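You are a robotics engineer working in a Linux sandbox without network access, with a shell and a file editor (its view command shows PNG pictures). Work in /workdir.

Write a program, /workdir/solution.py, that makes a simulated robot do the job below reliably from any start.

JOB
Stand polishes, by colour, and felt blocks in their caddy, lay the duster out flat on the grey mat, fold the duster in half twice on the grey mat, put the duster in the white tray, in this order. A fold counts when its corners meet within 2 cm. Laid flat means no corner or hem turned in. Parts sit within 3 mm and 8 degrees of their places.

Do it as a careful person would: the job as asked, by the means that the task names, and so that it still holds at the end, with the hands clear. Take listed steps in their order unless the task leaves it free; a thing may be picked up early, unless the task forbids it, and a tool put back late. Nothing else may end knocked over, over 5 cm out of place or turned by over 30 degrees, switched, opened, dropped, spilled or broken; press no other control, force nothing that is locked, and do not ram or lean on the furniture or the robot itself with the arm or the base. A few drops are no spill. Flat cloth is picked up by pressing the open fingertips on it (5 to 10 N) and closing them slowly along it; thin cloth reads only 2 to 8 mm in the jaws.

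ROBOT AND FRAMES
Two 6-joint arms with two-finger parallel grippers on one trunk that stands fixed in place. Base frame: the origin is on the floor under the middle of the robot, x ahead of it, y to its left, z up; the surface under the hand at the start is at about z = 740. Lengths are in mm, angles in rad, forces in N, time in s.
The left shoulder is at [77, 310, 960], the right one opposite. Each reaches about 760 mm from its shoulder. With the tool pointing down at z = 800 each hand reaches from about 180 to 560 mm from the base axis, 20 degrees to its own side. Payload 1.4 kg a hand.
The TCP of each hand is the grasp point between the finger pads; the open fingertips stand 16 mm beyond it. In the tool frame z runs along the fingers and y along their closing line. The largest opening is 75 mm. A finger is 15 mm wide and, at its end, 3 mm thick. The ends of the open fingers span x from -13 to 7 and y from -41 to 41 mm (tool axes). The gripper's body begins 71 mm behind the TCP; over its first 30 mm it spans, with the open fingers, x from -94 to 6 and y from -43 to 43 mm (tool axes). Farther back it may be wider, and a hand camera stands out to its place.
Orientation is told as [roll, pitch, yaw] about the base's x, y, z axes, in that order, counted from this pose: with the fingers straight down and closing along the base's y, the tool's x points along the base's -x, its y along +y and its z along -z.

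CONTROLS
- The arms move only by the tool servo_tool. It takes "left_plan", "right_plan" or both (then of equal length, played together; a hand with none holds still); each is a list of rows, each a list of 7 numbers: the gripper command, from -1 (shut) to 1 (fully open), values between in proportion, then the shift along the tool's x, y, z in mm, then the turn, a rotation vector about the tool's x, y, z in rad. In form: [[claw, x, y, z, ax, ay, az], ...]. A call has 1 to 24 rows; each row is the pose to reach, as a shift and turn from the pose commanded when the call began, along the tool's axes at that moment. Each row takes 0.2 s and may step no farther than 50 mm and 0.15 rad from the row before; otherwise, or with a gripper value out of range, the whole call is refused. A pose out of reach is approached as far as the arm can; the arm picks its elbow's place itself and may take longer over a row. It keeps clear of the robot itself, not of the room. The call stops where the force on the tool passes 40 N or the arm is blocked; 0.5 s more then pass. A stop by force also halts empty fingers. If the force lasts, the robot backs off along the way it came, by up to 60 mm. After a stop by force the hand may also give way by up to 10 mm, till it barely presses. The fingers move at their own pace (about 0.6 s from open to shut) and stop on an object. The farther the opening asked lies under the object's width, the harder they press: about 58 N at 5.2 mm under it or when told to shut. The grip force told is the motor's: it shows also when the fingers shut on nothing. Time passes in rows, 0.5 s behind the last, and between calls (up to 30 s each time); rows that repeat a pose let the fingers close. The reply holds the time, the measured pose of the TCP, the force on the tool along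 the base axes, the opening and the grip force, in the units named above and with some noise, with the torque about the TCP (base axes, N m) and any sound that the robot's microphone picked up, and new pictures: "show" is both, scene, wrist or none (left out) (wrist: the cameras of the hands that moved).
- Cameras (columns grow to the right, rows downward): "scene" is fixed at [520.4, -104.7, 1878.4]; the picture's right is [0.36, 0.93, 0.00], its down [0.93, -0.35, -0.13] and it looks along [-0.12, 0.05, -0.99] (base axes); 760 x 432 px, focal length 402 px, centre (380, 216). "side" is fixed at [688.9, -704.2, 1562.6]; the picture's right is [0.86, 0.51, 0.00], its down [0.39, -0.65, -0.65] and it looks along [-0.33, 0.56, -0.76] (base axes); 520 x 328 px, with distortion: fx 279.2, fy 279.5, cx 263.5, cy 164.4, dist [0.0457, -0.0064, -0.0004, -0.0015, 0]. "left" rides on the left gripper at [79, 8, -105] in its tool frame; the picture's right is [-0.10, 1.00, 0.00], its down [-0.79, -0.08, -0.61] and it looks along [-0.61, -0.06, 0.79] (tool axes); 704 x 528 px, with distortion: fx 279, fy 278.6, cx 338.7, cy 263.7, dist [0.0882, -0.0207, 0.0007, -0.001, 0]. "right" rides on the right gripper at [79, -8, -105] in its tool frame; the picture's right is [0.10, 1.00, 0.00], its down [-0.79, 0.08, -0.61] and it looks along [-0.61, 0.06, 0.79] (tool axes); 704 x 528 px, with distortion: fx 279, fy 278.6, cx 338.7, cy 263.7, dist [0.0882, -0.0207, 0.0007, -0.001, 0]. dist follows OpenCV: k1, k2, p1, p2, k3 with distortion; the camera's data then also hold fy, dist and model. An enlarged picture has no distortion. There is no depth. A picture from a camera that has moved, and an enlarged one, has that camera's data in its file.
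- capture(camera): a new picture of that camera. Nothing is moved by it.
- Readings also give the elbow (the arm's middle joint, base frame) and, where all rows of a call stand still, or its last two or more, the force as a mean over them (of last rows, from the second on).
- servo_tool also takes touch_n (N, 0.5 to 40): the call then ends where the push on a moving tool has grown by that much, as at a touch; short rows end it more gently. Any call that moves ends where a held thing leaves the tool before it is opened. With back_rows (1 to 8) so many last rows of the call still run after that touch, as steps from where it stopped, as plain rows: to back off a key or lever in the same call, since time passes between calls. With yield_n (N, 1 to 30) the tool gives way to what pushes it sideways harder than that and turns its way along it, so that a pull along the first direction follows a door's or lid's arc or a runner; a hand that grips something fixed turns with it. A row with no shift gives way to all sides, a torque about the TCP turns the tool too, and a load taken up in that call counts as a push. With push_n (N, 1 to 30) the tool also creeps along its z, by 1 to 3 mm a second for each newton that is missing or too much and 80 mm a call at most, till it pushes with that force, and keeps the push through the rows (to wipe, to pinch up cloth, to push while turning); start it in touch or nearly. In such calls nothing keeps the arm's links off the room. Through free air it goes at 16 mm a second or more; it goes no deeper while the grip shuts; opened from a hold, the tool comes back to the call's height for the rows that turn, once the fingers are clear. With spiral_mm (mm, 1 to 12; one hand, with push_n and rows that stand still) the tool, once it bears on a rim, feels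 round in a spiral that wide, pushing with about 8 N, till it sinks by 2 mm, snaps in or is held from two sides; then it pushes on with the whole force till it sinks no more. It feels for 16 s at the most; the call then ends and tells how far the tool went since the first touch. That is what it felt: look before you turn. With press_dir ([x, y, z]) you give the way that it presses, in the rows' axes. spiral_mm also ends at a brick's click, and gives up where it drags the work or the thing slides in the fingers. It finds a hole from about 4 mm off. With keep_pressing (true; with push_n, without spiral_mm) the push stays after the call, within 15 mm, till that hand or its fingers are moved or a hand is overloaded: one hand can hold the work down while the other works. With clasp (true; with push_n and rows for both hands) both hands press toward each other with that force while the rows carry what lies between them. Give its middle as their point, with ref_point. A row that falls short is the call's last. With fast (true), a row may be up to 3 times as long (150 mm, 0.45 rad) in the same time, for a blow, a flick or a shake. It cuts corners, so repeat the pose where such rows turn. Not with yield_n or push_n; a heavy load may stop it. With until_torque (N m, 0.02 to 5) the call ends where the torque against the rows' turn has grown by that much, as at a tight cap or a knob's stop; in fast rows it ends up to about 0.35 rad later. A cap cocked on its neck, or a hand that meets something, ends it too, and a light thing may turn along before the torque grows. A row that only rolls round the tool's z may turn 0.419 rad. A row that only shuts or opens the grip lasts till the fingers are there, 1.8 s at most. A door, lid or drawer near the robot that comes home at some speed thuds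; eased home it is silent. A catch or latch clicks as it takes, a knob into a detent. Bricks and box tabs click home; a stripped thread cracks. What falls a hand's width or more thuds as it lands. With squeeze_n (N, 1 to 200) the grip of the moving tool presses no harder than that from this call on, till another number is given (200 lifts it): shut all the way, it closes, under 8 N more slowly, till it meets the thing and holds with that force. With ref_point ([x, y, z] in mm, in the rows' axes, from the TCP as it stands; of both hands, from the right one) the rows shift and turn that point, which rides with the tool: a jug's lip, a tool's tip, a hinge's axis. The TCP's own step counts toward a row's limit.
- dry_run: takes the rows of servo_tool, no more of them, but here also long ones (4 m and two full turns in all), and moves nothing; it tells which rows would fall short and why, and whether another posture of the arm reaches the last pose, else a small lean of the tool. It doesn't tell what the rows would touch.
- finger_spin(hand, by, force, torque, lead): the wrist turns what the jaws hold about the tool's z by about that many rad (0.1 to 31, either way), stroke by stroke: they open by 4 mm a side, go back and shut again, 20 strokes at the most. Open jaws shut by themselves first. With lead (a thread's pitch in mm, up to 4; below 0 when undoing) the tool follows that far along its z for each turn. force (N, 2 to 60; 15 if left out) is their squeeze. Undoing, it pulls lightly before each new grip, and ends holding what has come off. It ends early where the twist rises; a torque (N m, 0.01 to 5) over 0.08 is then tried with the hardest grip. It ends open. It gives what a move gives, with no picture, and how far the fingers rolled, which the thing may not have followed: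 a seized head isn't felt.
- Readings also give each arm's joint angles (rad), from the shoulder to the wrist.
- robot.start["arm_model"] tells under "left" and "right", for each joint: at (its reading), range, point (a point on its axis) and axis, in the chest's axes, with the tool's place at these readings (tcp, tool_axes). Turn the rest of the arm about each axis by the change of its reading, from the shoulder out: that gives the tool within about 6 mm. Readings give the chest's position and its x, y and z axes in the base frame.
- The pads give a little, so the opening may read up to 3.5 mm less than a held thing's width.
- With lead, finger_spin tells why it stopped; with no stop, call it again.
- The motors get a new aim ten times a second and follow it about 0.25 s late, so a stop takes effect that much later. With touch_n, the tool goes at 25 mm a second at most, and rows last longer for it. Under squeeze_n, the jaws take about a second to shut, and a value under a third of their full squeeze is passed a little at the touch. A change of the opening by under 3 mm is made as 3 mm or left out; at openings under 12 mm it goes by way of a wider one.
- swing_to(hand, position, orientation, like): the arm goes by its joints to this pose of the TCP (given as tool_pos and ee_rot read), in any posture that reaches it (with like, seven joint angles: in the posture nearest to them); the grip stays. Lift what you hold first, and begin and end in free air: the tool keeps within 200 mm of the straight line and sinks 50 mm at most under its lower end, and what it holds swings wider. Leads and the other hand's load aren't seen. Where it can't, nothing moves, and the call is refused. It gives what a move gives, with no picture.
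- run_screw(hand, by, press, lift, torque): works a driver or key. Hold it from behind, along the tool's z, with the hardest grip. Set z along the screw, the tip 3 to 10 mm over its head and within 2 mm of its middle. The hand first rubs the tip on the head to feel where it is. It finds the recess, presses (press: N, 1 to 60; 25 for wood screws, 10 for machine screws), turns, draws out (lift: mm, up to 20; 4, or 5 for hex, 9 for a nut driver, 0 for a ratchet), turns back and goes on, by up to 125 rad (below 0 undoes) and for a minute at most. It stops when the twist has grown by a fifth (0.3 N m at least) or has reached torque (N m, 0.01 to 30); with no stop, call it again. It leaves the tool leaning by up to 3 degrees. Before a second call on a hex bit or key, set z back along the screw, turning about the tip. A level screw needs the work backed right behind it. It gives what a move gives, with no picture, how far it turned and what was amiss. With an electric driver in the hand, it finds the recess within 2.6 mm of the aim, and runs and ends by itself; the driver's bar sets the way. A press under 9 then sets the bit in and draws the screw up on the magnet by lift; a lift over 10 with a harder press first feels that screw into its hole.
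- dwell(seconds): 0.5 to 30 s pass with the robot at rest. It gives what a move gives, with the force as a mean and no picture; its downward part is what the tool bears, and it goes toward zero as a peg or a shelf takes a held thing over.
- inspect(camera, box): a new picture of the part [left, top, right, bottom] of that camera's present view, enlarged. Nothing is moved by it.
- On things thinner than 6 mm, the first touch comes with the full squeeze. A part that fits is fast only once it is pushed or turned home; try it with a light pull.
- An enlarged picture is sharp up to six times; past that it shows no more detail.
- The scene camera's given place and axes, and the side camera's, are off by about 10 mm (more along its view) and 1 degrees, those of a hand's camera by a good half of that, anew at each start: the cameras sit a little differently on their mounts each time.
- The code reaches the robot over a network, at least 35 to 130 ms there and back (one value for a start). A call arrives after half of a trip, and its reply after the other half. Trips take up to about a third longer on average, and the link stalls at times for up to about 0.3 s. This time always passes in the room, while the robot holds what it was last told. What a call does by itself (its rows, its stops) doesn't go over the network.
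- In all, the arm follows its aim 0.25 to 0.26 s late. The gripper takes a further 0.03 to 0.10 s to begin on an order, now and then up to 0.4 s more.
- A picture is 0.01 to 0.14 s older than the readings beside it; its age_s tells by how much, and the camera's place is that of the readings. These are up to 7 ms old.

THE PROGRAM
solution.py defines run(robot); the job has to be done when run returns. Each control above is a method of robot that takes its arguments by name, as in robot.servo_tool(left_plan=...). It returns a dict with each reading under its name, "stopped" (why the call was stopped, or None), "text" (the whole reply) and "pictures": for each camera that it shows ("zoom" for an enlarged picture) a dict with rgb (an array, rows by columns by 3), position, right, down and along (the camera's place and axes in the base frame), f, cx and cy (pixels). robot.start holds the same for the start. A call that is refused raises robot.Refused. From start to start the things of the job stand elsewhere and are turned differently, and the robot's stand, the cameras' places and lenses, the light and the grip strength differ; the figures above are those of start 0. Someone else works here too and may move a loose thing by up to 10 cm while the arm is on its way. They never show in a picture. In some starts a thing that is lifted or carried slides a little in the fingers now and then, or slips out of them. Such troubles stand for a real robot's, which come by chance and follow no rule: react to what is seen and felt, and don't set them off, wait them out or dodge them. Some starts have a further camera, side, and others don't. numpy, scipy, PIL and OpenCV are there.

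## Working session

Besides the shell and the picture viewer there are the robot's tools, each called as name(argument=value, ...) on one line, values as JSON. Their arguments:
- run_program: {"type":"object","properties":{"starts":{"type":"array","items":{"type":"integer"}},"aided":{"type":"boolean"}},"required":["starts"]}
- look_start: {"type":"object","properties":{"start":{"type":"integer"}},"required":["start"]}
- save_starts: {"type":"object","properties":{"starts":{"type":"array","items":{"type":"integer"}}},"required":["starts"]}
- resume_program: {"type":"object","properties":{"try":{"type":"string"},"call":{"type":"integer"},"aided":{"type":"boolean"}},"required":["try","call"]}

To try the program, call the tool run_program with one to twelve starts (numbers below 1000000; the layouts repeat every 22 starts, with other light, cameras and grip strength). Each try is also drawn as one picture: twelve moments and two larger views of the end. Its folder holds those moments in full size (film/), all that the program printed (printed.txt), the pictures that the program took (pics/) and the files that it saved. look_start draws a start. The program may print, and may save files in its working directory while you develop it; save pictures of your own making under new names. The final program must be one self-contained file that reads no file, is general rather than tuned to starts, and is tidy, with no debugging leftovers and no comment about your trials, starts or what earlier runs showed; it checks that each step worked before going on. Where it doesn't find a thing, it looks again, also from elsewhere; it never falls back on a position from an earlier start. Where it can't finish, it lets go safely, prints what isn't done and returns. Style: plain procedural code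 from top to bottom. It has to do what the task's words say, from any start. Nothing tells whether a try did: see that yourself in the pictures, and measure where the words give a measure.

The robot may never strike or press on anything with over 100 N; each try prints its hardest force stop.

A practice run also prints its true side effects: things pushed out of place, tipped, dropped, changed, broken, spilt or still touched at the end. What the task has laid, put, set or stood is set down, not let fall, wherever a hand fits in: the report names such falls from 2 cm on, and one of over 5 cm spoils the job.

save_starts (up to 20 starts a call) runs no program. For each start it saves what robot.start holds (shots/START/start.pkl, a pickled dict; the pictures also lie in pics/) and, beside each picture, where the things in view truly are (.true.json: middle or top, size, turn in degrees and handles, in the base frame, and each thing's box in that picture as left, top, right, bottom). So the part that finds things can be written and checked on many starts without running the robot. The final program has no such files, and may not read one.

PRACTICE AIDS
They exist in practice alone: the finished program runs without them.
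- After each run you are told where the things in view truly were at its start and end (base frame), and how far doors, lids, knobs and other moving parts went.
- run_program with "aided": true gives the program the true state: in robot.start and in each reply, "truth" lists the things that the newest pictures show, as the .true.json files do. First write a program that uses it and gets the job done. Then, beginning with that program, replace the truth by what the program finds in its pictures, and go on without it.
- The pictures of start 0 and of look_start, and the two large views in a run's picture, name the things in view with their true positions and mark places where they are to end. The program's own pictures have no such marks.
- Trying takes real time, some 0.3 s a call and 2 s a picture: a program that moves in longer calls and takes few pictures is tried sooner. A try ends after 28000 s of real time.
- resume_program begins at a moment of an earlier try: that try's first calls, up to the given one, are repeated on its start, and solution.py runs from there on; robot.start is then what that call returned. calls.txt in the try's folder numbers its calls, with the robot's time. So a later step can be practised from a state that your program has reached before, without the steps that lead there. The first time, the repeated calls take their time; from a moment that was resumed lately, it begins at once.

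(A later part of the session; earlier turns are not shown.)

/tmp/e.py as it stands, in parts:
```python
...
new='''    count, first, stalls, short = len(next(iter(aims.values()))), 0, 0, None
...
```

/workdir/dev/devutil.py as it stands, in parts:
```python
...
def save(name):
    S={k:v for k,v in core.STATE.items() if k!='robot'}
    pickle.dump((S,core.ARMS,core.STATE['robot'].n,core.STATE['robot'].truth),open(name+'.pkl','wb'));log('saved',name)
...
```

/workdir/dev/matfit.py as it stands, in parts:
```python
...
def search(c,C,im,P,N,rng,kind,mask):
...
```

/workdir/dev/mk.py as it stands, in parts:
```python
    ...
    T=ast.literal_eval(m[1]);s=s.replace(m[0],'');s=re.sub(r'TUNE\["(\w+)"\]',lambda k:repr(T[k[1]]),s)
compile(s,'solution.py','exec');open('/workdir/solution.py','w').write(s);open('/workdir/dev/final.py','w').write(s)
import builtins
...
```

```bash
cd /workdir; for s in 400 401 403 405 407 408 409; do echo $s $(ls runs/139_start$s/pics/*.png | wc -l) $(ls -l --time-style=+%H:%M runs/139_start$s/film.png | awk '{print $6}'); done; nproc; ls runs/139_start403/pics | grep png | tr '\n' ' '; head -c 600 runs/139_start403/calls.txt; cat dev/src/64*.py | tail -120
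```

```text
400 95 00:00
401 94 00:00
403 115 00:00
405 87 00:00
407 102 00:00
408 135 00:00
409 90 00:00
2
000_left.png 000_right.png 000_scene.png 000_side.png 002_scene.png 003_zoom.png 007_left.png 010_left.png 014_left.png 018_left.png 022_left.png 025_left.png 029_left.png 033_left.png 036_left.png 041_right.png 045_right.png 048_right.png 052_right.png 056_right.png 059_right.png 063_right.png 067_right.png 070_right.png 074_zoom.png 077_left.png 080_left.png 082_left.png 088_left.png 091_left.png 104_left.png 115_zoom.png 117_left.png 120_left.png 122_left.png 127_left.png 130_left.png 137_left.png 148_zoom.png 151_left.png 153_left.png 155_left.png 160_left.png 163_left.png 171_left.png 182_zoom.png 184_left.png 187_left.png 189_left.png 193_left.png 197_left.png 206_left.png 220_zoom.png 226_left.png 230_left.png 234_zoom.png 237_left.png 239_left.png 241_left.png 243_zoom.png 245_left.png 248_left.png 250_left.png 252_zoom.png 254_left.png 257_left.png 259_left.png 261_zoom.png 263_left.png 266_left.png 268_left.png 270_zoom.png 272_left.png 274_left.png 277_left.png 279_zoom.png 281_left.png 283_left.png 285_left.png 287_zoom.png 290_left.png 292_left.png 294_left.png 296_zoom.png 298_left.png 300_left.png 303_left.png 305_zoom.png 307_left.png 309_left.png 311_left.png 313_zoom.png 316_left.png 318_left.png 320_left.png 322_zoom.png 324_left.png 326_left.png 329_left.png 331_zoom.png 333_left.png 335_left.png 337_left.png 339_zoom.png 341_left.png 344_left.png 346_left.png 348_zoom.png 350_left.png 352_left.png 354_left.png 356_zoom.png 358_left.png 361_left.png 363_left.png 1 3.1 s servo_tool
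2 3.2 s capture
3 3.6 s inspect
4 7.2 s servo_tool
5 8.2 s dwell
6 8.3 s capture
7 10.5 s servo_tool
8 11.6 s dwell
9 11.7 s capture
10 13.9 s servo_tool
11 15.0 s dwell
12 15.1 s capture
13 19.0 s servo_tool
14 20.1 s dwell
15 20.2 s capture
16 22.9 s servo_tool
17 24.0 s dwell
18 24.1 s capture
19 27.6 s servo_tool
20 28.7 s dwell
21 28.8 s capture
22 34.0 s servo_tool
23 35.1 s dwell
24 35.2 s capture
25 38.1 s servo_tool
26 39.2 s dwell
27 39.3 s capture
28 42.8 s servo_tool
29 43.9 s dwell
30 44.0 s capture
31 49.6 s servo_tool
32 52.1 s servo_tool
33 53.2 s dwell
34 53    level = inverse(flat_pose((0, 0), 0, yaw_of(tool))) @ tool
    view, frame = dict(view, pose=level @ ARMS["left"]["mount"]), level @ hold
    if kind != "felt" and width("left") < 2 * CAP_RADIUS + 3:
        frame = frame @ pose(place=UP * min(0, apply(inverse(hold), [0, 0, 0])[2] - BOTTLE_HEIGHT + 2))
    fits = [fit_thing(view, {"kind": kind, "frame": frame}, [along, 0.7, down, 0.01, turn, 0.01])
            for along, down, turn in [(1.5, 1.5, 0.02), (1.5, 8, 0.02), (3, 4, 0.12)][:2 + knocked]]
    log([log_fit("held", {"kind": kind, "frame": frame}, *fit) for fit in fits] and "")
    return inverse(level) @ fits[np.argmax([met - 0.04 * rank for rank, (_, met) in enumerate(fits)])][0]


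def holding():
    return width("left") > 12


def release(span):
    """Open the left hand on a part that has been set down, and rise from it."""
    for play in (PUT_PLAY, PUT_PLAY + 3, PUT_PLAY + 8):
        if width("left") < span + 3.5:
            set_jaws({"left": span + play}, 3)
    move({"left": [shifted(where("left"), UP * HOVER)]}, 12)


def entry_path(kind, seat, lean):
    """Frames that lead a part into a seat corner first, sweep that corner to the walls, and right the part."""
    rim, side = CADDY_SIZE[2] - SEAT_Z, np.sign(lean)
    corner = at(side * (FELT_SIZE[:2] / 2 if kind == "felt" else BOTTLE_RADIUS * 0.7), 0)
    return [seat @ pose(rot([-lean[1] * share, lean[0] * share, 0]), corner + at(side * aside, z)) @ pose(place=-corner)
            for aside, z, share in ((-5, rim + 7, 1), (-5, rim - 7, 1), (3, rim - 10, 1), (1, rim - 18, 0.4), (0, -4, 0))]


def entry_paths(plan, seat, hold, obstacles):
    """The tool's ways into a seat, the best first. A bottle's rounded foot is first tried upright."""
    kind, balls, paths = plan["part"]["kind"], hand_spheres("left", plan["span"]), []
    leans = [(size, np.array(signs) * FULL_LEAN * size) for size in (1, 0.6) for signs in itertools.product((1, -1), repeat=2)]
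    for size, lean in [(0 if kind == "felt" else 2, np.zeros(2)), *leans]:
        tools = [frame @ inverse(hold) for frame in entry_path(kind, seat, lean)]
        clear = min(room(balls, tool, obstacles) for tool in tools)
        elbow = min(joints_for("left", tool)[0][2] for tool in tools[:3])
        if clear > -1 and all(in_reach("left", tool, 0.02) for tool in tools[:3]):
            paths.append((10 * size + min(clear, 4) + 10 * min(elbow, 0.9), tools))
    return [tools for _, tools in sorted(paths, key=lambda path: -path[0])]


def seat_part(plan, hold, caddy, filled):
    """Lower the held part into its seat, aiming by the hand's camera. Gives its hold, and whether it went in."""
    kind = plan["part"]["kind"]
    seat = inverse(caddy) @ plan["put"] @ inverse(plan["take"]) @ plan["part"]["frame"]
    seat = flat_pose([SEATS[plan["seat"]], 0], SEAT_Z, heading(seat[:3, 0]))
    for attempt in range(4):
        view = hand_view("left")
        hold = held_frame(view, kind, hold, knocked=attempt > 0)
        hiding = [{"kind": kind, "frame": where("left") @ hold}] + seated_parts(caddy, filled)
        frame, met = fit_thing(view, {"kind": "caddy", "frame": caddy}, [6, 6, 2, 0.01, 0.01, 0.03], hiding)
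        log_fit("caddy", {"kind": "caddy", "frame": caddy}, frame, met)
        caddy = frame
        paths = entry_paths(plan, caddy @ seat, hold, obstacles_of(caddy, plan["others"]))
        if met < 0.5 or not holding() or not paths:
            break
        tools = paths[attempt % min(len(paths), 3)]
        bring(tools[0], 8)
        log_aim(plan, hold, caddy)
        move({"left": tools[1:4]}, 3)
        log("probe %.1f" % (where("left")[2, 3] - tools[3][2, 3]), STATE["reply"]["left_force"])
        if where("left")[2, 3] - tools[3][2, 3] < 11:
            move({"left": tools[4:]}, 5)
            log_aim(plan, hold, caddy)
            if where("left")[2, 3] - tools[4][2, 3] < 13:
                return hold, True
        move({"left": [shifted(where("left"), UP * (tools[0][2, 3] + 8 - where("left")[2, 3]))]}, 8)
    return hold, False


def set_aside(kind, hold, goal):
    """Set the held part down at a frame, over which it hangs."""
    tool = goal @ inverse(held_frame(hand_view("left"), kind, hold))
    bring(shifted(tool, UP * 10), within=2)
    move({"left": [shifted(tool, -UP * 5)]}, 4)


def move_part(plan, caddy, filled):
    """Carry out a planned move and tell whether the part was taken; a seat that it fills is added to the list."""
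    part, span, obstacles = plan["part"], plan["span"], obstacles_of(caddy, plan["others"])
    hold = take_part(plan, obstacles)
    if hold is None:
        move({"left": [raised("left", where("left"), plan["take"][2, 3] + HOVER)]}, 15)
        return False
    shape = part_balls(part)
    balls = np.vstack([hand_spheres("left", span), np.c_[apply(hold, shape[:, :3]), shape[:, 3]]])
    move({"left": [shifted(where("left"), UP * 12)]}, 8)
    fly(shifted(plan["put"], UP * 42), balls, obstacles, 25)
    goal = plan["put"] @ inverse(plan["take"]) @ part["frame"]
    if plan["seat"] and holding():
        hold, seated = seat_part(plan, hold, caddy, filled)
        filled += [plan["seat"]] * seated
        if not seated and holding():
            spins = [pose(rot(UP * yaw)) @ inverse(hold) for yaw in np.arange(0, 6.2, 0.3)]
            rests = [best_grip(pose(place=spot), spins, span + PUT_PLAY, obstacles) for spot in spare_spots(obstacles)]
            goal = next((rest[1] @ hold for rest in rests if rest), part["frame"])
            fly(shifted(goal @ inverse(hold), UP * 30), balls, obstacles, 25)
    if plan["seat"] not in filled and holding():
        set_aside(part["kind"], hold, goal)
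    release(span)
    return True


def stock_caddy():
    """Stand the three polishes and the two felt blocks in their seats."""
    filled, missed = [], []
    for _ in range(20):
        caddy, loose = survey(filled)
        log("survey", filled, ["%s%s %.2f" % (p["kind"], "" if stands(p["frame"]) else " LYING", p["met"]) for p in loose])
        if len(filled) == len(SEATS):
            STATE["standing"] = obstacles_of(caddy, seated_parts(caddy, filled))
            return
        plan = caddy is not None and (next_move(loose, caddy, filled, missed) or next_move(loose, caddy, filled))
        if plan:
            missed = [] if move_part(plan, caddy, filled) else missed + [centre_of(plan["part"])]
    raise Unfinished("not all of the polishes and felt blocks stand in the caddy")
```

View /workdir/runs/139_start403/film.png

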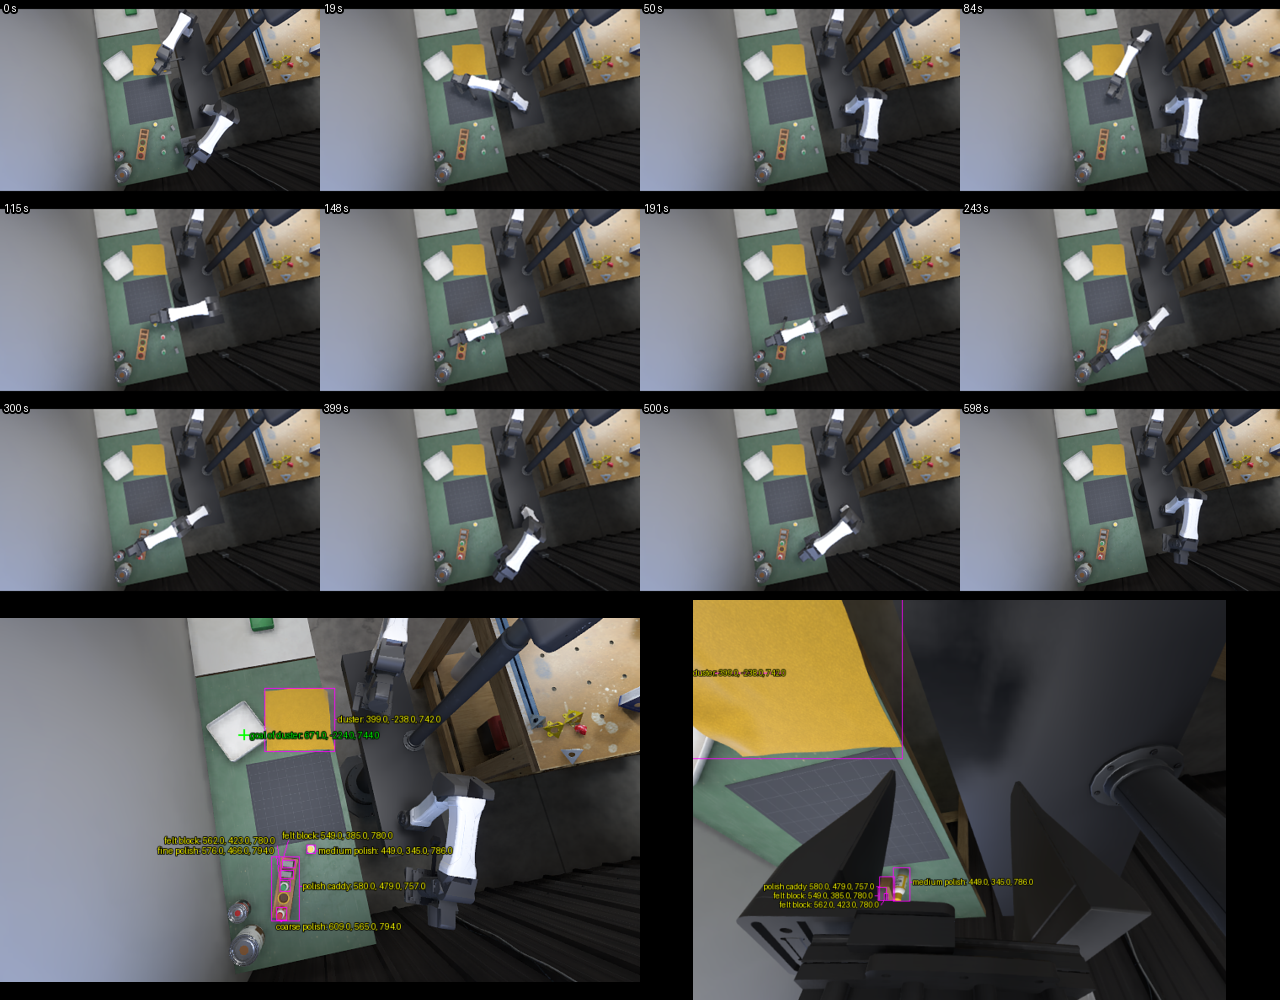

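View /workdir/runs/139_start400/film.png

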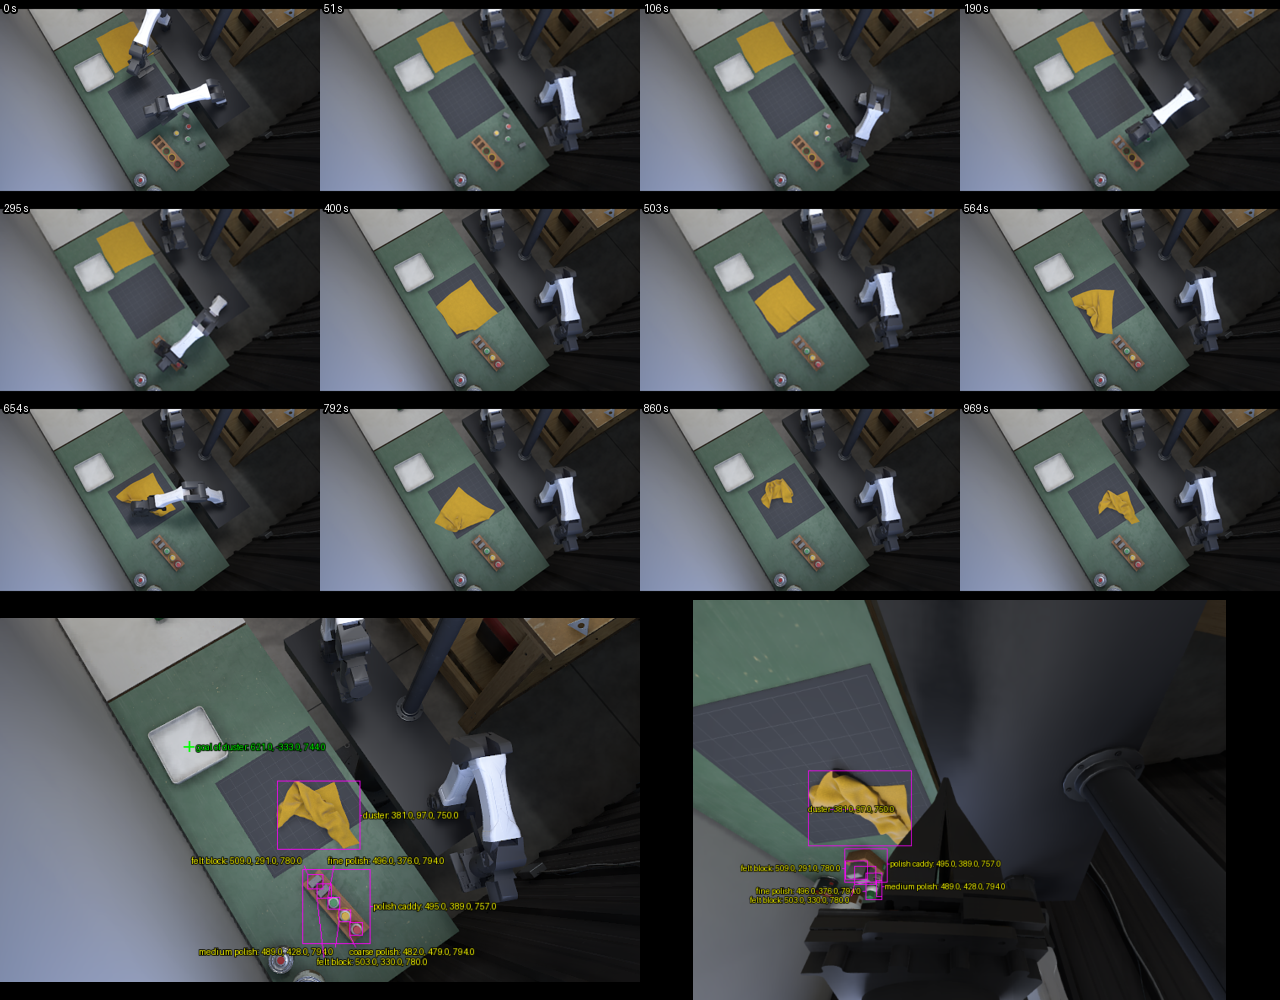

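```bash
cd /workdir/dev; cat src/77_laying_out.py; cat src/85_tray.py
```

```text
# ---------------------------------------------------------------- laying the duster out

SWINGS = (0, 0.3, -0.3, 0.6, -0.6, 0.9, 1.2)
DRAG_OPENING = 40.0


def on_mat(points, margin):
    return np.abs(apply(inverse(STATE["mat"]), np.c_[points, np.zeros(len(points))])[:, :2]).max() < MAT_HALF - margin


def spot_near(outline, corner, yaw, margin):
    """The place nearest to a corner where both open fingertips stand on the cloth and on the bench."""
    soles = [along * direction(yaw) + aside * DRAG_OPENING / 2 * direction(yaw + np.pi / 2)
             for along in (0, 10) for aside in (-1, 1)]
    polygon = np.maximum(outline[::3], [STATE["mat"][0, 3] - MAT_HALF - 18, -np.inf]).astype(np.float32)
    offsets = plan_grid((-120, -120), (120, 120), 0, 3)[..., :2].reshape(-1, 2)
    spots = (corner + offset for offset in offsets[np.argsort(np.linalg.norm(offsets, axis=1))])
    return next((spot for spot in spots
                 if all(cv2.pointPolygonTest(polygon, (spot + sole).tolist(), True) > margin for sole in soles)), corner)


def dragging_path(hand, start, end, yaws):
    """Workable poses along a straight line, all with one tilt; or None."""
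    for tilt in TILTS:
        path = [tip_pose(at(start + (end - start) * part, CLOTH_Z), yaws[0] + (yaws[1] - yaws[0]) * part, tilt)
                for part in np.linspace(0, 1, 5)]
        if workable(hand, path[::-1], DRAG_OPENING):
            return path
    return None


def drag(cloth, paths, height=20, beyond=0):
    """Pinch the duster, draw it along and set it down; coming back and together at the end lays the hems outward."""
    if pinch(cloth, {hand: path[0] for hand, path in paths.items()}, DRAG_OPENING):
        lifted, centre = {}, np.mean([path[-1][:3, 3] for path in paths.values()], axis=0)
        for hand, path in paths.items():
            last = shifted(path[-1], beyond * unit(path[-1][:3, 3] - path[0][:3, 3] + 0.01 * UP))
            lifted[hand] = [shifted(path[0], UP * 20), *(shifted(tool, UP * height) for tool in [*path[1:], last]),
                            shifted(last, UP * 20), shifted(path[-1], UP * 4 + 0.06 * (centre - path[-1][:3, 3]))]
        move(lifted, 18)
        let_go(*paths, opening=DRAG_OPENING)


def lift_corners_onto_mat(cloth, margin):
    """Carry the two corners that face the mat over its edge, which would turn them under."""
    edge = STATE["mat"][1, 3] - MAT_HALF
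    yaws = {hand: [-SIDE[hand] * turn for turn in (1.3, 0.8, 0.4)] for hand in HANDS}
    for beyond in (150, 110, 75, 50):
        paths = {}
        for hand, corner in zip(HANDS, cloth["corners"][[3, 2]]):
            starts = ((spot_near(cloth["outline"], corner, yaw, margin), yaw) for yaw in yaws[hand])
            tries = (dragging_path(hand, start, np.maximum(start, [0, edge + beyond]), (yaw, yaw)) for start, yaw in starts)
            paths[hand] = next((path for path in tries if path), None)
        if whole(paths) and gap_between_arms({hand: path[0] for hand, path in paths.items()}, DRAG_OPENING) > 25:
            return drag(cloth, paths, 34, 14)
    drag_by_edge(cloth)


def drag_by_edge(cloth):
    """Pinch the middle of the edge that leads the way to the mat's middle and draw the duster there."""
    middle = STATE["mat"][:2, 3]
    way = 1 if middle[1] > cloth["middle"][1] else -1
    edge, inward = middle_of(cloth["sides"][1 + way])
    start = edge + 22 * inward
    end = np.array([np.clip(start[0], middle[0] - 50, middle[0]), middle[1] + way * (DUSTER_SIZE / 2 - 22)])
    for share, swing, hand in itertools.product((1, 0.75, 0.5, 0.3), (0, 0.25, 0.5), HANDS):
        yaws = [-SIDE[hand] * (np.pi / 2 - swing) + wrapped(turn, np.pi) for turn in (heading(inward) + np.pi / 2, 0)]
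        path = dragging_path(hand, start, start + (end - start) * share, yaws)
        if path:
            return drag(cloth, {hand: path})
    raise Unfinished("the duster lies out of reach")


def pull_corners(cloth, force):
    """Stroke a left and a right corner out to where they belong when the duster lies flat on the mat."""
    corners, middle = cloth["corners"], STATE["mat"][:2, 3] + [np.clip(440 - STATE["mat"][0, 3], -10, 10), STATE.get("aside", 0)]
    turn = np.clip(turn_of(corners), -0.04, 0.04)
    goals = middle + np.clip(corners.mean(0) - middle, -8, 8) + 1.02 * SQUARE @ rot(UP * turn)[:2, :2].T
    outward = ((goals - corners) * SQUARE).sum(1) / np.linalg.norm(SQUARE[0])
    need = outward + 0.5 * np.linalg.norm(goals - corners, axis=1)
    paths = {}
    for hand, choices in (("right", (0, 1)), ("left", (3, 2))):
        for k, swing in itertools.product(sorted(choices, key=lambda k: -need[k]), SWINGS):
            inset = 24 * unit(unit(corners[k - 1] - corners[k]) + unit(corners[k - 3] - corners[k]))
            spots = np.linspace(corners[k] + inset, goals[k] - 24 * unit(SQUARE[k]), 3)
            if need[k] > -3 and hand not in paths and whole({hand: (path := sliding_path(hand, spots, swing))}):
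                paths[hand] = path
    if paths:
        stroke(paths, force=force)


def pull_sides(cloth, first, force=STROKE_FORCE):
    """Stroke the middles of two opposite sides outward: right and left if `first` is 0, else far and near."""
    paths = {}
    for hand, side in zip(("right", "left"), cloth["sides"][first::2]):
        edge, inward = middle_of(side)
        start = edge + 55 * inward + [0, SIDE[hand] * 25 * first]
        tries = (sliding_path(hand, np.linspace(start, start - 28 * inward, 3), swing) for swing in (0.4, 0.8, 0, 1.2))
        paths[hand] = next((path for path in tries if whole({hand: path})), None)
    if whole(paths):
        stroke(paths, force=force)


def make_room():
    """Draw the duster a little to the right, and keep it there, so that the left hand clears the caddy."""
    STATE["aside"] = max(STATE.get("aside", 0) - 11, -22)
    for _ in range(2):
        pull_corners(see_duster(), STROKE_FORCE + 2)


def free_corner(cloth):
    """Lift the duster near its worst corner till that hangs open, and lay it down trailing."""
    corners = cloth["corners"]
    k = np.argmin([np.linalg.norm(corners - corner, axis=1).sum() - 3 * blunt for corner, blunt in zip(corners, bluntness(cloth))])
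    proper = corners[k - 1] + corners[k - 3] - corners[k - 2]
    inward = unit(corners[k - 2] - proper)
    depth = np.clip(2 * np.linalg.norm(cloth["outline"] - proper, axis=1).min() + 35, 80, 150)
    marks = [(0.6, 0.6), (0.7, 1.15), (1.1, 0.8), (1.5, 0.35), (1.7, 0.15)]
    for hand in sorted(HANDS, key=lambda hand: -SIDE[hand] * proper[1]):
        for swing in SWINGS:
            spot = proper + inward * depth
            yaw = bearing_to(hand, spot) - SIDE[hand] * swing
            path = [nearest_workable(hand, at(spot, CLOTH_Z), yaw, 0.5, DRAG_OPENING)]
            path += [nearest_workable(hand, at(proper + inward * depth * far, MAT_Z + depth * high), yaw, 0.5, 0, inward, 0)
                     for far, high in marks]
            if whole({hand: path}):
                if pinch(cloth, {hand: path[0]}, DRAG_OPENING):
                    move({hand: path[1:]}, 14)
                    let_go(hand)
                return


def lay_out():
    """Bring the duster to lie flat and square on the mat; gives its description."""
    steps = []
    while len(steps) < 22:
        cloth = see_duster()
        log_cloth(cloth, steps)
        middle, pulls = STATE["mat"][:2, 3], len(list(itertools.takewhile("pull".__eq__, steps[::-1])))
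        slack = 1 + (pulls >= 3) + (pulls >= 7) + (len(steps) >= 14)
        if lies_flat(cloth, slack) and on_mat(cloth["outline"], 4) and abs(turn_of(cloth["corners"])) < 0.12:
            return cloth
        widths = [np.linalg.norm(middle_of(cloth["sides"][k])[0] - middle_of(cloth["sides"][k + 2])[0]) for k in (0, 1)]
        force = STROKE_FORCE + 2 * np.clip(pulls - 2, 0, 4)
        if cloth["corners"][2:, 1].min() < middle[1] - MAT_HALF + 12 and steps.count("lift") < 3:
            lift_corners_onto_mat(cloth, 9 + 5 * steps.count("lift"))
            steps.append("lift")
        elif abs(cloth["middle"][1] - middle[1]) > 90 and steps.count("drag") < 3:
            drag_by_edge(cloth)
            steps.append("drag")
        elif pulls >= 4 and (max(bluntness(cloth)) > 10 or cloth["area"] < 0.85 * DUSTER_SIZE ** 2):
            free_corner(cloth)
            steps.append("free")
        elif pulls >= 3 and pulls % 3 != 2 and min(widths) < DUSTER_SIZE - 12 and max(bluntness(cloth)) < 8:
            pull_sides(cloth, np.argmin(widths), min(force, 8))
            steps.append("pull")
        else:
            pull_corners(cloth, force)
            steps.append("pull")
    raise Unfinished("the duster will not lie flat")


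# ---------------------------------------------------------------- into the tray

TRAY_HALF = 105.0
TRAY_RIM_Z = 765.0
STACK_Z = 747.0
SLIDE_OPENING = 26.0
TURN_OPENING = 60.0
SLIDE_FORCE = 8.0
CLAMP_DEPTH = 38.0
CLAMP_OPENINGS = np.r_[np.arange(CLAMP_DEPTH + 14, 0, -4.0), 0, 0]
CLAMP_FORCES = {"right": 6.0, "left": 8.0}


def find_tray(view):
    """The middle and turn of the white tray in a scene view; or None."""
    middle, step = STATE["mat"][:2, 3], 2.0
    points = plan_grid(middle + [-200, -640], middle + [360, -60], TRAY_RIM_Z - 4, step)
    plan, seen = from_above(view, log_colours(view), points)
    pale = plan.min(-1)
    for lift in (0.55, 0.4, 0.7):
        mask = (seen & (pale > np.median(pale[seen]) + lift)).astype(np.uint8)
        for contour in cv2.findContours(mask, cv2.RETR_EXTERNAL, cv2.CHAIN_APPROX_NONE)[0]:
            place, size, turn = cv2.minAreaRect(points[contour[:, 0, 1], contour[:, 0, 0], :2].astype(np.float32))
            if np.abs(np.array(size) - 2 * TRAY_HALF).max() < 14:
                return {"middle": np.array(place), "yaw": wrapped(np.radians(turn), np.pi / 2)}
    return None


def see_tray():
    middle = STATE["mat"][:2, 3]
    for _ in range(3):
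        tray = find_tray(scene_view(middle + [-200, -640], middle + [360, -60], TRAY_RIM_Z))
        if tray:
            return tray
    raise Unfinished("the tray is not to be seen")


def in_tray(points, tray, margin=0):
    return np.abs((points - tray["middle"]) @ rot(UP * tray["yaw"])[:2, :2]).max() < TRAY_HALF - margin


def last_crease(cloth, inward):
    """The side of the folded duster whose inward normal is nearest to a direction."""
    return max(cloth["sides"], key=lambda side: middle_of(side)[1] @ inward)


def turning_path(hand, middle, shift, turn, swing, opening):
    """Poses for open fingertips that shift and turn the folded duster under them."""
    lever = 15 * unit(ARMS[hand]["points"][0, :2] - middle - shift)
    yaw = bearing_to(hand, middle + shift) + swing
    return [nearest_workable(hand, at(middle + shift * part + rot(UP * turn * (part - 1))[:2, :2] @ lever, STACK_Z),
                             yaw + turn * (part - 1), 0.35, opening) for part in np.linspace(0, 1, 7)]


def bring_to_rim(tray, inward):
    """Slide the folded duster to the tray's left rim, its last crease leading.

    `inward` points from that crease into the duster. Each turn is kept so small
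    that the crease is known again afterwards, however little the duster followed.
    """
    way, limits = direction(tray["yaw"] + np.pi / 2), STATE["mat"][:2, 3] + np.array([1, -1]) * (MAT_HALF - 42)
    goal = tray["middle"] + way * max(TRAY_HALF + 53, (limits[1] - tray["middle"][1]) / way[1])
    goal[0] = min(goal[0], limits[0])
    while goal[0] > limits[0] - 100 and not clamping_poses(goal + 12 * way + [12, 0], way):
        goal[0] -= 8
    for _ in range(9):
        cloth = see_duster()
        edge, inward = middle_of(last_crease(cloth, inward))
        turn = wrapped(heading(way) - heading(inward), 2 * np.pi)
        shift = goal + way * DUSTER_SIZE / 4 - cloth["middle"]
        log_slide(turn, shift)
        in_place = abs(turn) < 0.14 and abs(shift @ left_of(way)) < 14 and abs(shift @ way) < 35
        if in_place and on_mat([edge], 24) and clamping_poses(edge, inward):
            return cloth
        on_the_spot = abs(turn) > 0.5
        turn = np.clip(turn, -1.05, 1.05)
        wishes = [(0, turn), (-0.1, turn), (0, turn / 2)] if on_the_spot else [(1, turn), (0.6, turn), (0.5, 0)]
        opening = TURN_OPENING if on_the_spot else SLIDE_OPENING
        for (share, angle), hand, swing in itertools.product(wishes, HANDS[::-1], (0, 0.3, -0.3, 0.6)):
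            path = turning_path(hand, cloth["middle"], share * shift, angle, swing + angle / 2 * on_the_spot, opening)
            if whole({hand: path}):
                stroke({hand: path}, opening, SLIDE_FORCE)
                inward = direction(heading(inward) + 0.6 * angle)
                break
    raise Unfinished("the folded duster could not be slid to the tray")


def clamp_pose(spot, inward, opening, lean):
    """The right hand's pose that closes along a direction, with the tip of its farther finger at a spot."""
    tool = leaned(tool_pose([0, 0, 0], heading(inward) - np.pi / 2, 0.68), np.zeros(3), inward, lean)
    return shifted(tool, spot - apply(tool, [7, opening / 2, TIP_REACH]))


def clamping_poses(edge, inward):
    """The right hand's poses while it shuts on a crease with one fingertip standing still; or None if out of reach."""
    tools = [clamp_pose(at(edge + CLAMP_DEPTH * inward, MAT_Z + 4), inward, opening, min(0.4, np.arcsin(4 / opening)))
             for opening in np.maximum(CLAMP_OPENINGS, 6)]
    return tools if workable("right", [tools[0], tools[-1]], CLAMP_OPENINGS[0]) else None


def clamp_crease(cloth, way):
    """Hold the folded duster down with one finger while the other sweeps its last crease up against it."""
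    edge, inward = middle_of(last_crease(cloth, way))
    tools, openings = clamping_poses(edge, inward), CLAMP_OPENINGS
    firsts, spot = {"right": tools[0]}, at(edge + 122 * inward, STACK_Z)
    for swing in (0.8, 1.0, 0.6, 1.2):
        pin = nearest_workable("left", spot, bearing_to("left", spot) - swing, 0.7)
        if pin is not None and gap_between_arms({"left": pin, "right": tools[0]}, openings[0]) > 15:
            firsts["left"] = pin
            break
    if not come_over(cloth, firsts, openings[0]):
        return None
    set_jaws({hand: openings[0] * (hand == "right") for hand in firsts})
    press_down(firsts, CLAMP_FORCES)
    play({"right": [pressing("right", tool, CLAMP_FORCES["right"]) for tool in tools]}, {"right": openings})
    move({hand: [shifted(tool, UP * 15)] for hand, tool in dict(firsts, right=tools[-1]).items()}, 9)
    if "left" in firsts:
        withdraw("left")
    log_clamp(len(firsts))
    if has_cloth("right"):
        return tools[-1]
    let_go("right")
    return None


def carrying_pose(spot, way, lean):
    """The clamping pose at a spot whose lean is the nearest to the wish that the arm can reach."""
    tools = [clamp_pose(spot, way, 6, lean + change) for change in sorted(np.arange(-0.5, 0.81, 0.1), key=abs)]
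    return next((tool for tool in tools if in_reach("right", tool)), tools[0])


def lift_into_tray(cloth, tray):
    """Carry the folded duster by its last crease over the rim, its open end trailing, and lay it in the tray.

    The fingers lean the way that they go, so that the layers stay bent as they were gripped and do not shift.
    """
    way = direction(tray["yaw"] + np.pi / 2)
    grasp = clamp_crease(cloth, way)
    if grasp is None:
        return
    start, top, lean = (apply(grasp, [0, 0, TIP_REACH])[:2] - tray["middle"]) @ way, 88, -0.5
    marks = [(start, 45, 0), (min(start, 160), top, lean), (70, top, lean), (20, top - 15, lean),
             (-25, 50, lean), (-46, 28, lean / 2), (-42, 10, 0)]
    spots = [at(tray["middle"] + way * far, MAT_Z + high) for far, high, _ in marks]
    spots[0][:2] = apply(grasp, [0, 0, TIP_REACH])[:2]
    move({"right": [carrying_pose(spot, way, mark[2]) for spot, mark in zip(spots, marks)]}, 9)
    log_clamp()
    openings = np.linspace(0, 38, 8)[1:]
    play({"right": [reading_for("right", clamp_pose(spots[-1], way, opening, 0)) for opening in openings]}, {"right": openings})
    withdraw("right")


def put_in_tray():
    inward = direction(0)
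    for _ in range(4):
        tray = see_tray()
        lift_into_tray(bring_to_rim(tray, inward), tray)
        inward = direction(tray["yaw"] + np.pi / 2)
        cloth = see_duster()
        if in_tray(cloth["middle"], tray):
            if not (in_tray(cloth["outline"], see_tray()) and is_folded(cloth, DUSTER_SIZE / 2, DUSTER_SIZE / 2)):
                raise Unfinished("the duster does not lie neatly in the tray")
            return
    raise Unfinished("the hand gets no hold of the folded duster")
```

```bash
cd /workdir/dev; cat src/58*.py src/6[0-2]*.py | awk '/^def (survey|spot_parts|find_parts|find_caps|cap_|loose|scene_parts|parts_in|rough|look_|spotted|sighted|candidates)/{p=1} p{print} /^$/{n++; if(n>=2){p=0}} !/^$/{n=0}' | head -170; grep -n "^def " src/58*.py src/6[0-3]*.py | cut -d: -f3 | cut -d'(' -f1 | tr '\n' ' '; awk '$2>495 && $2<570' ../runs/139_start400/calls.txt | tr '\n' ';'
```

```text
def find_parts(view, filled):
    """The caddy, and the parts that a view from above shows besides those in the filled seats."""
    classes = colour_classes(view)
    caddy = find_caddy(view, classes)
    if caddy is None:
        return None, []
    wanted = [kind_for(seat) for seat in SEATS if seat not in filled]
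    bottles = [part for part in (find_bottle(view, classes, colour, caddy) for colour in COLOURS if colour in wanted) if part]
    others = bottles + seated_parts(caddy, filled)
    return caddy, bottles + find_felts(view, classes, caddy, others, wanted.count("felt"))


def part_height def centre_of def stands def kind_for def seat_frame def seated_parts def line_marks def arc_marks def rim_marks def visible_edges def hull_points def silhouette def edge_peaks def likeliest_step def fit_thing def ramp def colour_classes def parts_area def pattern_points def mean_under def best_places def find_caddy def lying_frame def refined def standing_guess def find_bottle def felt_faces def find_felts def seat_of def find_parts def part_blocks def obstacles_of def part_balls def grips_on def best_grip def in_plain_sight def plan_move def spare_spots def goals_for def next_move def swinging_path def route 292 495.1 s servo_tool;293 497.7 s servo_tool;294 499.2 s servo_tool;295 503.5 s servo_tool;296 504.4 s swing_to;297 505.2 s swing_to;298 505.3 s capture;299 505.4 s inspect;300 506.8 s servo_tool;301 511.1 s servo_tool;302 512.5 s servo_tool;303 512.6 s capture;304 514.0 s servo_tool;305 514.9 s servo_tool;306 517.1 s servo_tool;307 518.1 s servo_tool;308 520.9 s servo_tool;309 522.7 s servo_tool;310 527.6 s servo_tool;311 529.6 s servo_tool;312 532.0 s servo_tool;313 533.3 s servo_tool;314 537.5 s servo_tool;315 537.6 s capture;316 537.7 s inspect;317 539.1 s servo_tool;318 542.8 s servo_tool;319 544.2 s servo_tool;320 545.7 s servo_tool;321 546.5 s servo_tool;322 547.3 s servo_tool;323 549.1 s servo_tool;324 553.4 s servo_tool;325 555.5 s servo_tool;326 558.1 s servo_tool;327 559.6 s servo_tool;328 563.8 s servo_tool;329 563.9 s capture;330 564.0 s inspect;331 565.2 s servo_tool;332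 569.0 s servo_tool;
```

```bash
cd /workdir; python3 - <<'EOF'
from PIL import Image, ImageDraw
import glob
fs=sorted(glob.glob('runs/139_start400/pics/*.png'))
fs=[f for f in fs if 280<=int(f.split('/')[-1][:3])<=400][:12]
fs+=['runs/139_start403/pics/234_zoom.png','runs/139_start403/pics/237_left.png','runs/139_start403/pics/239_left.png','runs/139_start403/pics/241_left.png']
W=Image.new('RGB',(1600,1200))
for i,f in enumerate(fs):
    im=Image.open(f).convert('RGB'); im.thumbnail((400,300)); ImageDraw.Draw(im).text((3,3),f[-22:],fill='red'); W.paste(im,((i%4)*400,(i//4)*300))
W.save('/tmp/m.png')
EOF
```

```text
(no output)
```

View /tmp/m.png

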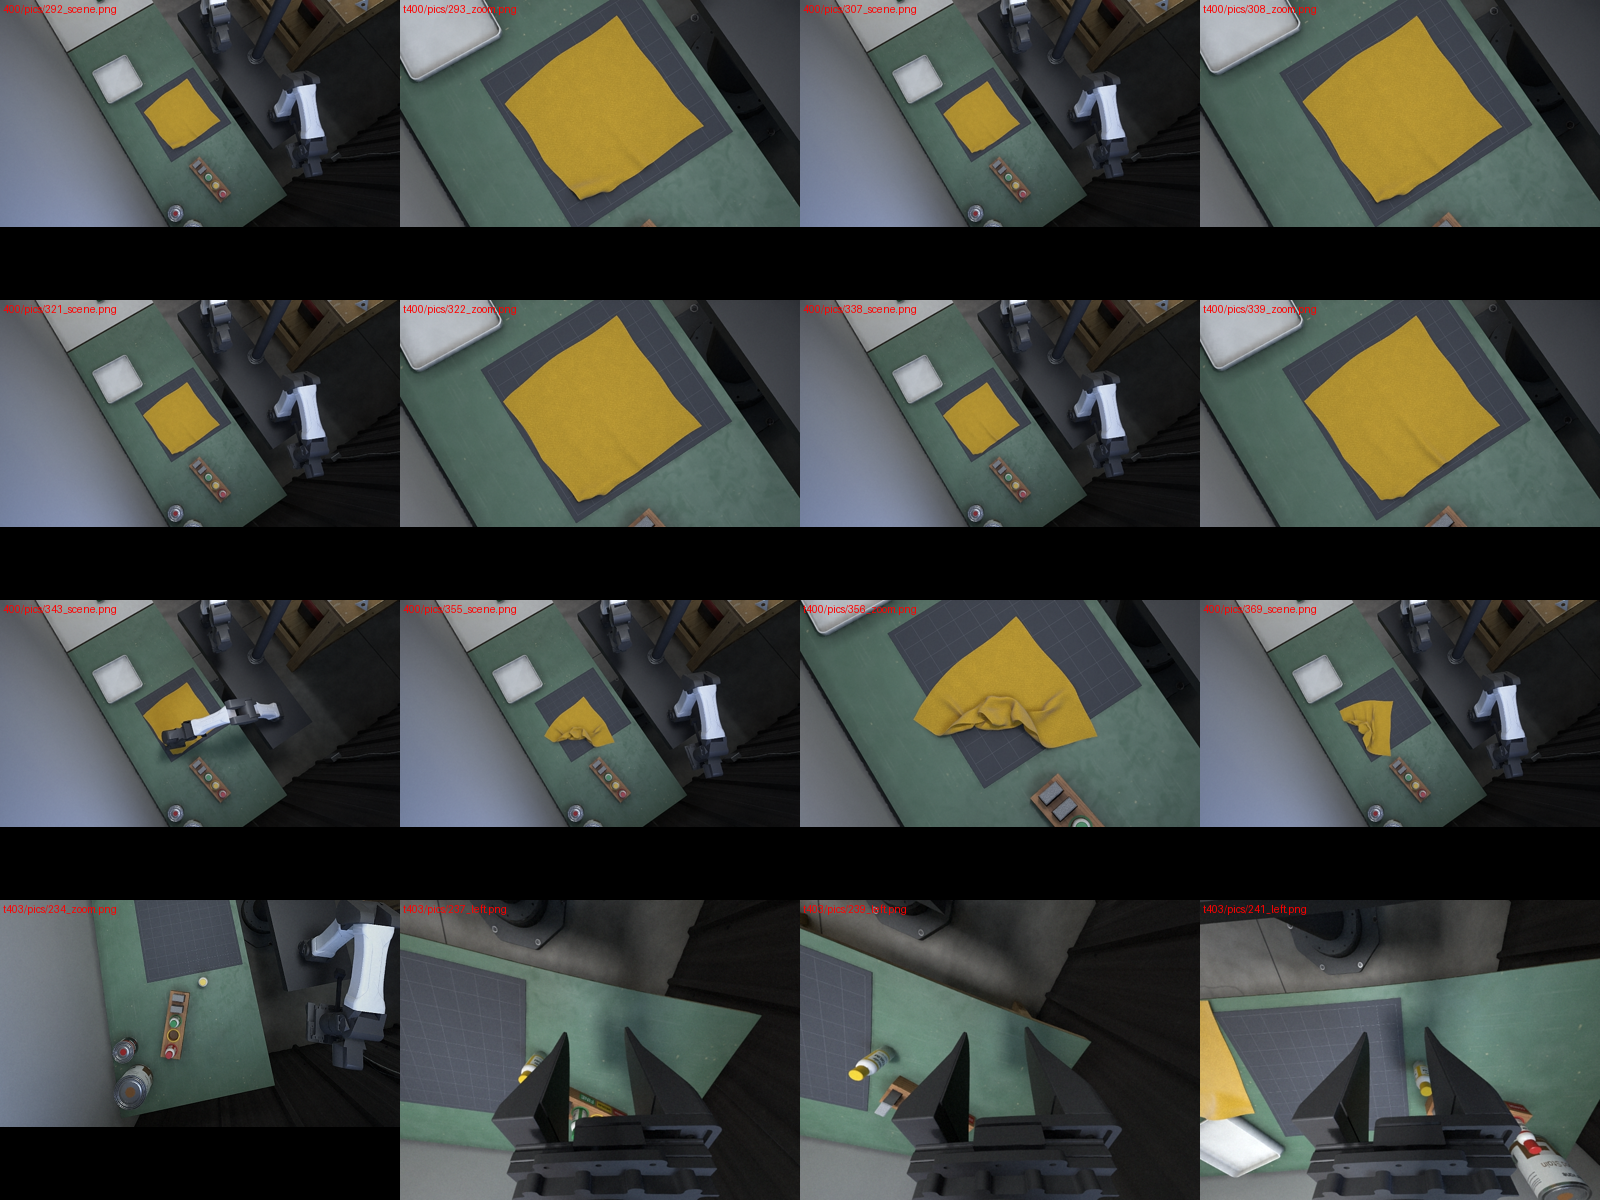

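```bash
cd /workdir/dev; python3 - <<'EOF'
import re
s=open('final.py').read()
for n in ['colour_classes','parts_area','best_places','standing_guess','find_bottle','refined','survey','lies_flat','scene_view','view_of']:
    m=re.search(r'^def %s\(.*?(?=^\S|\Z)'%n, s[s.find('def '+n+'('):].replace('\n\n\n','\nX\n',1) if 'def '+n+'(' in s else '', re.S|re.M)
    i=s.find('def '+n+'(')
    if i>=0: print(s[i:s.find('\n\n\n',i)]+'\n')
EOF
cat ../runs/139_start403/pics/234_zoom.json | head -c 700
```

```text
def colour_classes(view):
    """How much each pixel looks like each material; hues are counted from the bench's."""
    logs, middle = log_colours(view), STATE["mat"][:2, 3]
    hues = np.stack([logs[..., 0] - logs[..., 1], logs[..., 1] - logs[..., 2], logs.mean(-1)], -1)
    plan, seen = from_above(view, hues, plan_grid(middle + [-190, -600], middle + [300, 600], BENCH_Z, 10))
    bench = plan[seen & (plan[..., 0] < -0.08)]
    warm, sunny, light = np.moveaxis(hues - (np.median(bench, axis=0) if len(bench) else 0), -1, 0)
    grey = ramp(np.abs(warm - 0.18), 0.12, 0.07) * ramp(np.abs(sunny + 0.13), 0.14, 0.09)
    return {"red": ramp(warm - 1.2 * sunny, 0.45, 0.65) * ramp(sunny, 0.12, 0.04),
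            "yellow": ramp(sunny - 0.4 * warm + 0.1 * ramp(light, 0.3, 0.7), 0.1, 0.22) * ramp(warm, 0.05, 0.2),
            "green": np.maximum(ramp(warm - 0.5 * sunny, -0.15, -0.32), ramp(warm, 0.1, 0.03) * ramp(light, 0.25, 0.45)),
            "wood": ramp(warm, 0.28, 0.38) * ramp(sunny, -0.02, 0.06) * ramp(sunny, 0.5, 0.35),
            "grey": grey * ramp(light, -0.35, -0.1), "white": grey * ramp(light, 0.1, 0.4)}

def parts_area():
    middle = STATE["mat"][:2, 3]
    return middle + [-235, -40], middle + [260, 660]

def best_places(scores, points, least, apart):
    """Up to four peaks over a least score in a stack of score maps, as (score, map's index, place)."""
    top = scores.max(0)
    for _ in range(4):
        spot = np.unravel_index(top.argmax(), top.shape)
        if top[spot] > least:
            yield top[spot], scores[:, spot[0], spot[1]].argmax(), points[spot]
        top = np.where(np.linalg.norm(points - points[spot], axis=-1) < apart, -9, top)

def standing_guess(view, kind, top, yaw, caddy):
    """Where a part stands whose top, were it on the bench, shows at a place: in a seat, on the caddy or beside it."""
    ray = (top - view["pose"][:3, 3]) / (view["pose"][2, 3] - top[2])
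    seated, perched = (apply(inverse(caddy), top - ray * foot)[:2] for foot in (SEAT_Z, CADDY_SIZE[2]))
    if any(np.linalg.norm(seated - [x, 0]) < 8 for x in SEATS.values()):
        foot = SEAT_Z
    else:
        foot = CADDY_SIZE[2] * (np.abs(perched) < CADDY_SIZE[:2] / 2 - 5).all()
    return {"kind": kind, "frame": flat_pose(top - ray * foot, BENCH_Z + foot, yaw)}

def find_bottle(view, classes, colour, caddy):
    """The bottle with a cap of this colour, standing or lying; or None."""
    points = plan_grid(*parts_area(), BENCH_Z + BOTTLE_HEIGHT, PLAN_STEP)
    plan = np.multiply(*from_above(view, classes[colour], points))
    radii = np.linalg.norm(pattern_points(20, 0), axis=-1)
    scores = mean_under(plan, radii < 9) - mean_under(plan, (radii > 15) & (radii < 19))
    body = plan_grid((-1, -12), (0, 13), 0, 3.0)[0][:, None] + np.linspace((0, 0, 4), (0, 0, 70), 20)
    found = []
    for _, _, cap in best_places(scores[None], points, 0.25, 30):
        low_cap = cap + (cap - view["pose"][:3, 3]) / (view["pose"][2, 3] - cap[2]) * (BOTTLE_HEIGHT - BOTTLE_RADIUS)
        lying = [lying_frame(low_cap - at(38 * direction(yaw), 0), yaw, BOTTLE_HEIGHT) for yaw in np.arange(0, 6.28, 0.1)]
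        whites = [sample(classes["white"], project(view, apply(frame, body))).mean() for frame in lying]
        guesses = [standing_guess(view, colour, cap, 0, caddy)]
        guesses += [{"kind": colour, "frame": lying[np.argmax(whites)]}] * int(max(whites) > 0.4)
        found += [part for part in (refined(view, guess) for guess in guesses) if part["met"] > 0.52]
        if any(part["met"] > 0.68 for part in found):
            break
    return max(found, key=lambda part: part["met"], default=None)

def refined(view, part):
    """A part with its frame fitted to a view from above, and with the share of its edges met."""
    frame, met = fit_thing(view, part, [3, 3, 0.7, 0.004, 0.004, 0.1])
    return dict(part, frame=frame, met=met)

def survey(filled):
    """The caddy and the loose parts; seats found filled are added to the list."""
    caddy, loose = None, []
    for view in overviews():
        frame, parts = find_parts(view, filled)
        if frame is not None:
            caddy = frame
            filled += {seat_of(part, caddy) for part in parts} - {None, *filled}
            wanted = [kind_for(seat) for seat in SEATS if seat not in filled]
            for part in parts:
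                alike = [other for other in loose if other["kind"] == part["kind"]]
                if (not seat_of(part, caddy) and len(alike) < wanted.count(part["kind"])
                        and all(np.linalg.norm(centre_of(part) - centre_of(other)) > 25 for other in loose)):
                    loose.append(part)
            if len(loose) >= len(wanted):
                break
    return caddy, loose

def lies_flat(cloth, slack=1):
    """Whether the outline is that of the whole duster, with no corner or hem turned in."""
    corners = cloth["corners"]
    lengths = np.linalg.norm(corners - np.roll(corners, 1, axis=0), axis=1)
    diagonals = np.linalg.norm(corners[:2] - corners[2:], axis=1)
    return (lengths.min() > DUSTER_SIZE - 7 * slack and diagonals.min() > DUSTER_SIZE * 2 ** 0.5 - 10 * slack
            and cloth["area"] > (0.985 - 0.02 * slack) * DUSTER_SIZE ** 2 and max(bluntness(cloth)) < 8
            and max(np.abs(bulges(side)).max() for side in cloth["sides"]) < 12 + 2 * slack)

def scene_view(low=None, high=None, top=MAT_Z):
    """A picture from the scene camera, enlarged to a rectangle of the bench if one is given."""
    if low is None:
        picture = STATE["robot"].capture(camera="scene")["pictures"]["scene"]
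    else:
        whole = STATE["scene"]
        pixels = project(whole, list(itertools.product((low[0], high[0]), (low[1], high[1]), (BENCH_Z, top))))
        size = np.array(whole["rgb"].shape[1::-1])
        first = np.clip(np.floor(pixels.min(0)), 0, size - 24)
        last = np.clip(np.ceil(pixels.max(0)), first + 24, size)
        picture = STATE["robot"].inspect(camera="scene", box=[int(v) for v in (*first, *last)])["pictures"]["zoom"]
    return dict(picture, pose=STATE["scene"]["pose"])

{"position": [416.0, 319.7, 1873.3], "right": [-0.9829, 0.1842, 0.0], "down": [0.1819, 0.9704, -0.1588], "along": [-0.0293, -0.1561, -0.9873], "f": 539.7, "cx": 405.4, "cy": 54.2, "age_s": 0.073}
```

```bash
cd /workdir; python3 - <<'EOF'
from PIL import Image, ImageDraw
import glob
W=Image.new('RGB',(1680,1400))
for r,s in enumerate([401,405,407,408,409]):
    fs=sorted(glob.glob(f'runs/139_start{s}/pics/*zoom.png'))
    n=sorted(fs,key=lambda f:int(f.split('/')[-1].split('_')[0]))
    n=[f for f in n if Image.open(f).size and True][-9:]
    pick=n[:6]
    for i,f in enumerate(pick):
        im=Image.open(f).convert('RGB')
        import numpy as np
        a=np.asarray(im).astype(int); m=(a[...,0]>a[...,2]+60)&(a[...,1]>a[...,2]+40)
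        ys,xs=np.nonzero(m)
        cx,cy=(int(np.median(xs)),int(np.median(ys))) if len(xs) else (im.size[0]//2,im.size[1]//2)
        h=int(im.size[1]*0.33)
        im=im.crop((cx-h,cy-h,cx+h,cy+h)).resize((280,280)); ImageDraw.Draw(im).text((3,3),f[-22:],fill='red'); W.paste(im,(i*280,r*280))
W.save('/tmp/m2.png')
EOF
```

```text
(no output)
```

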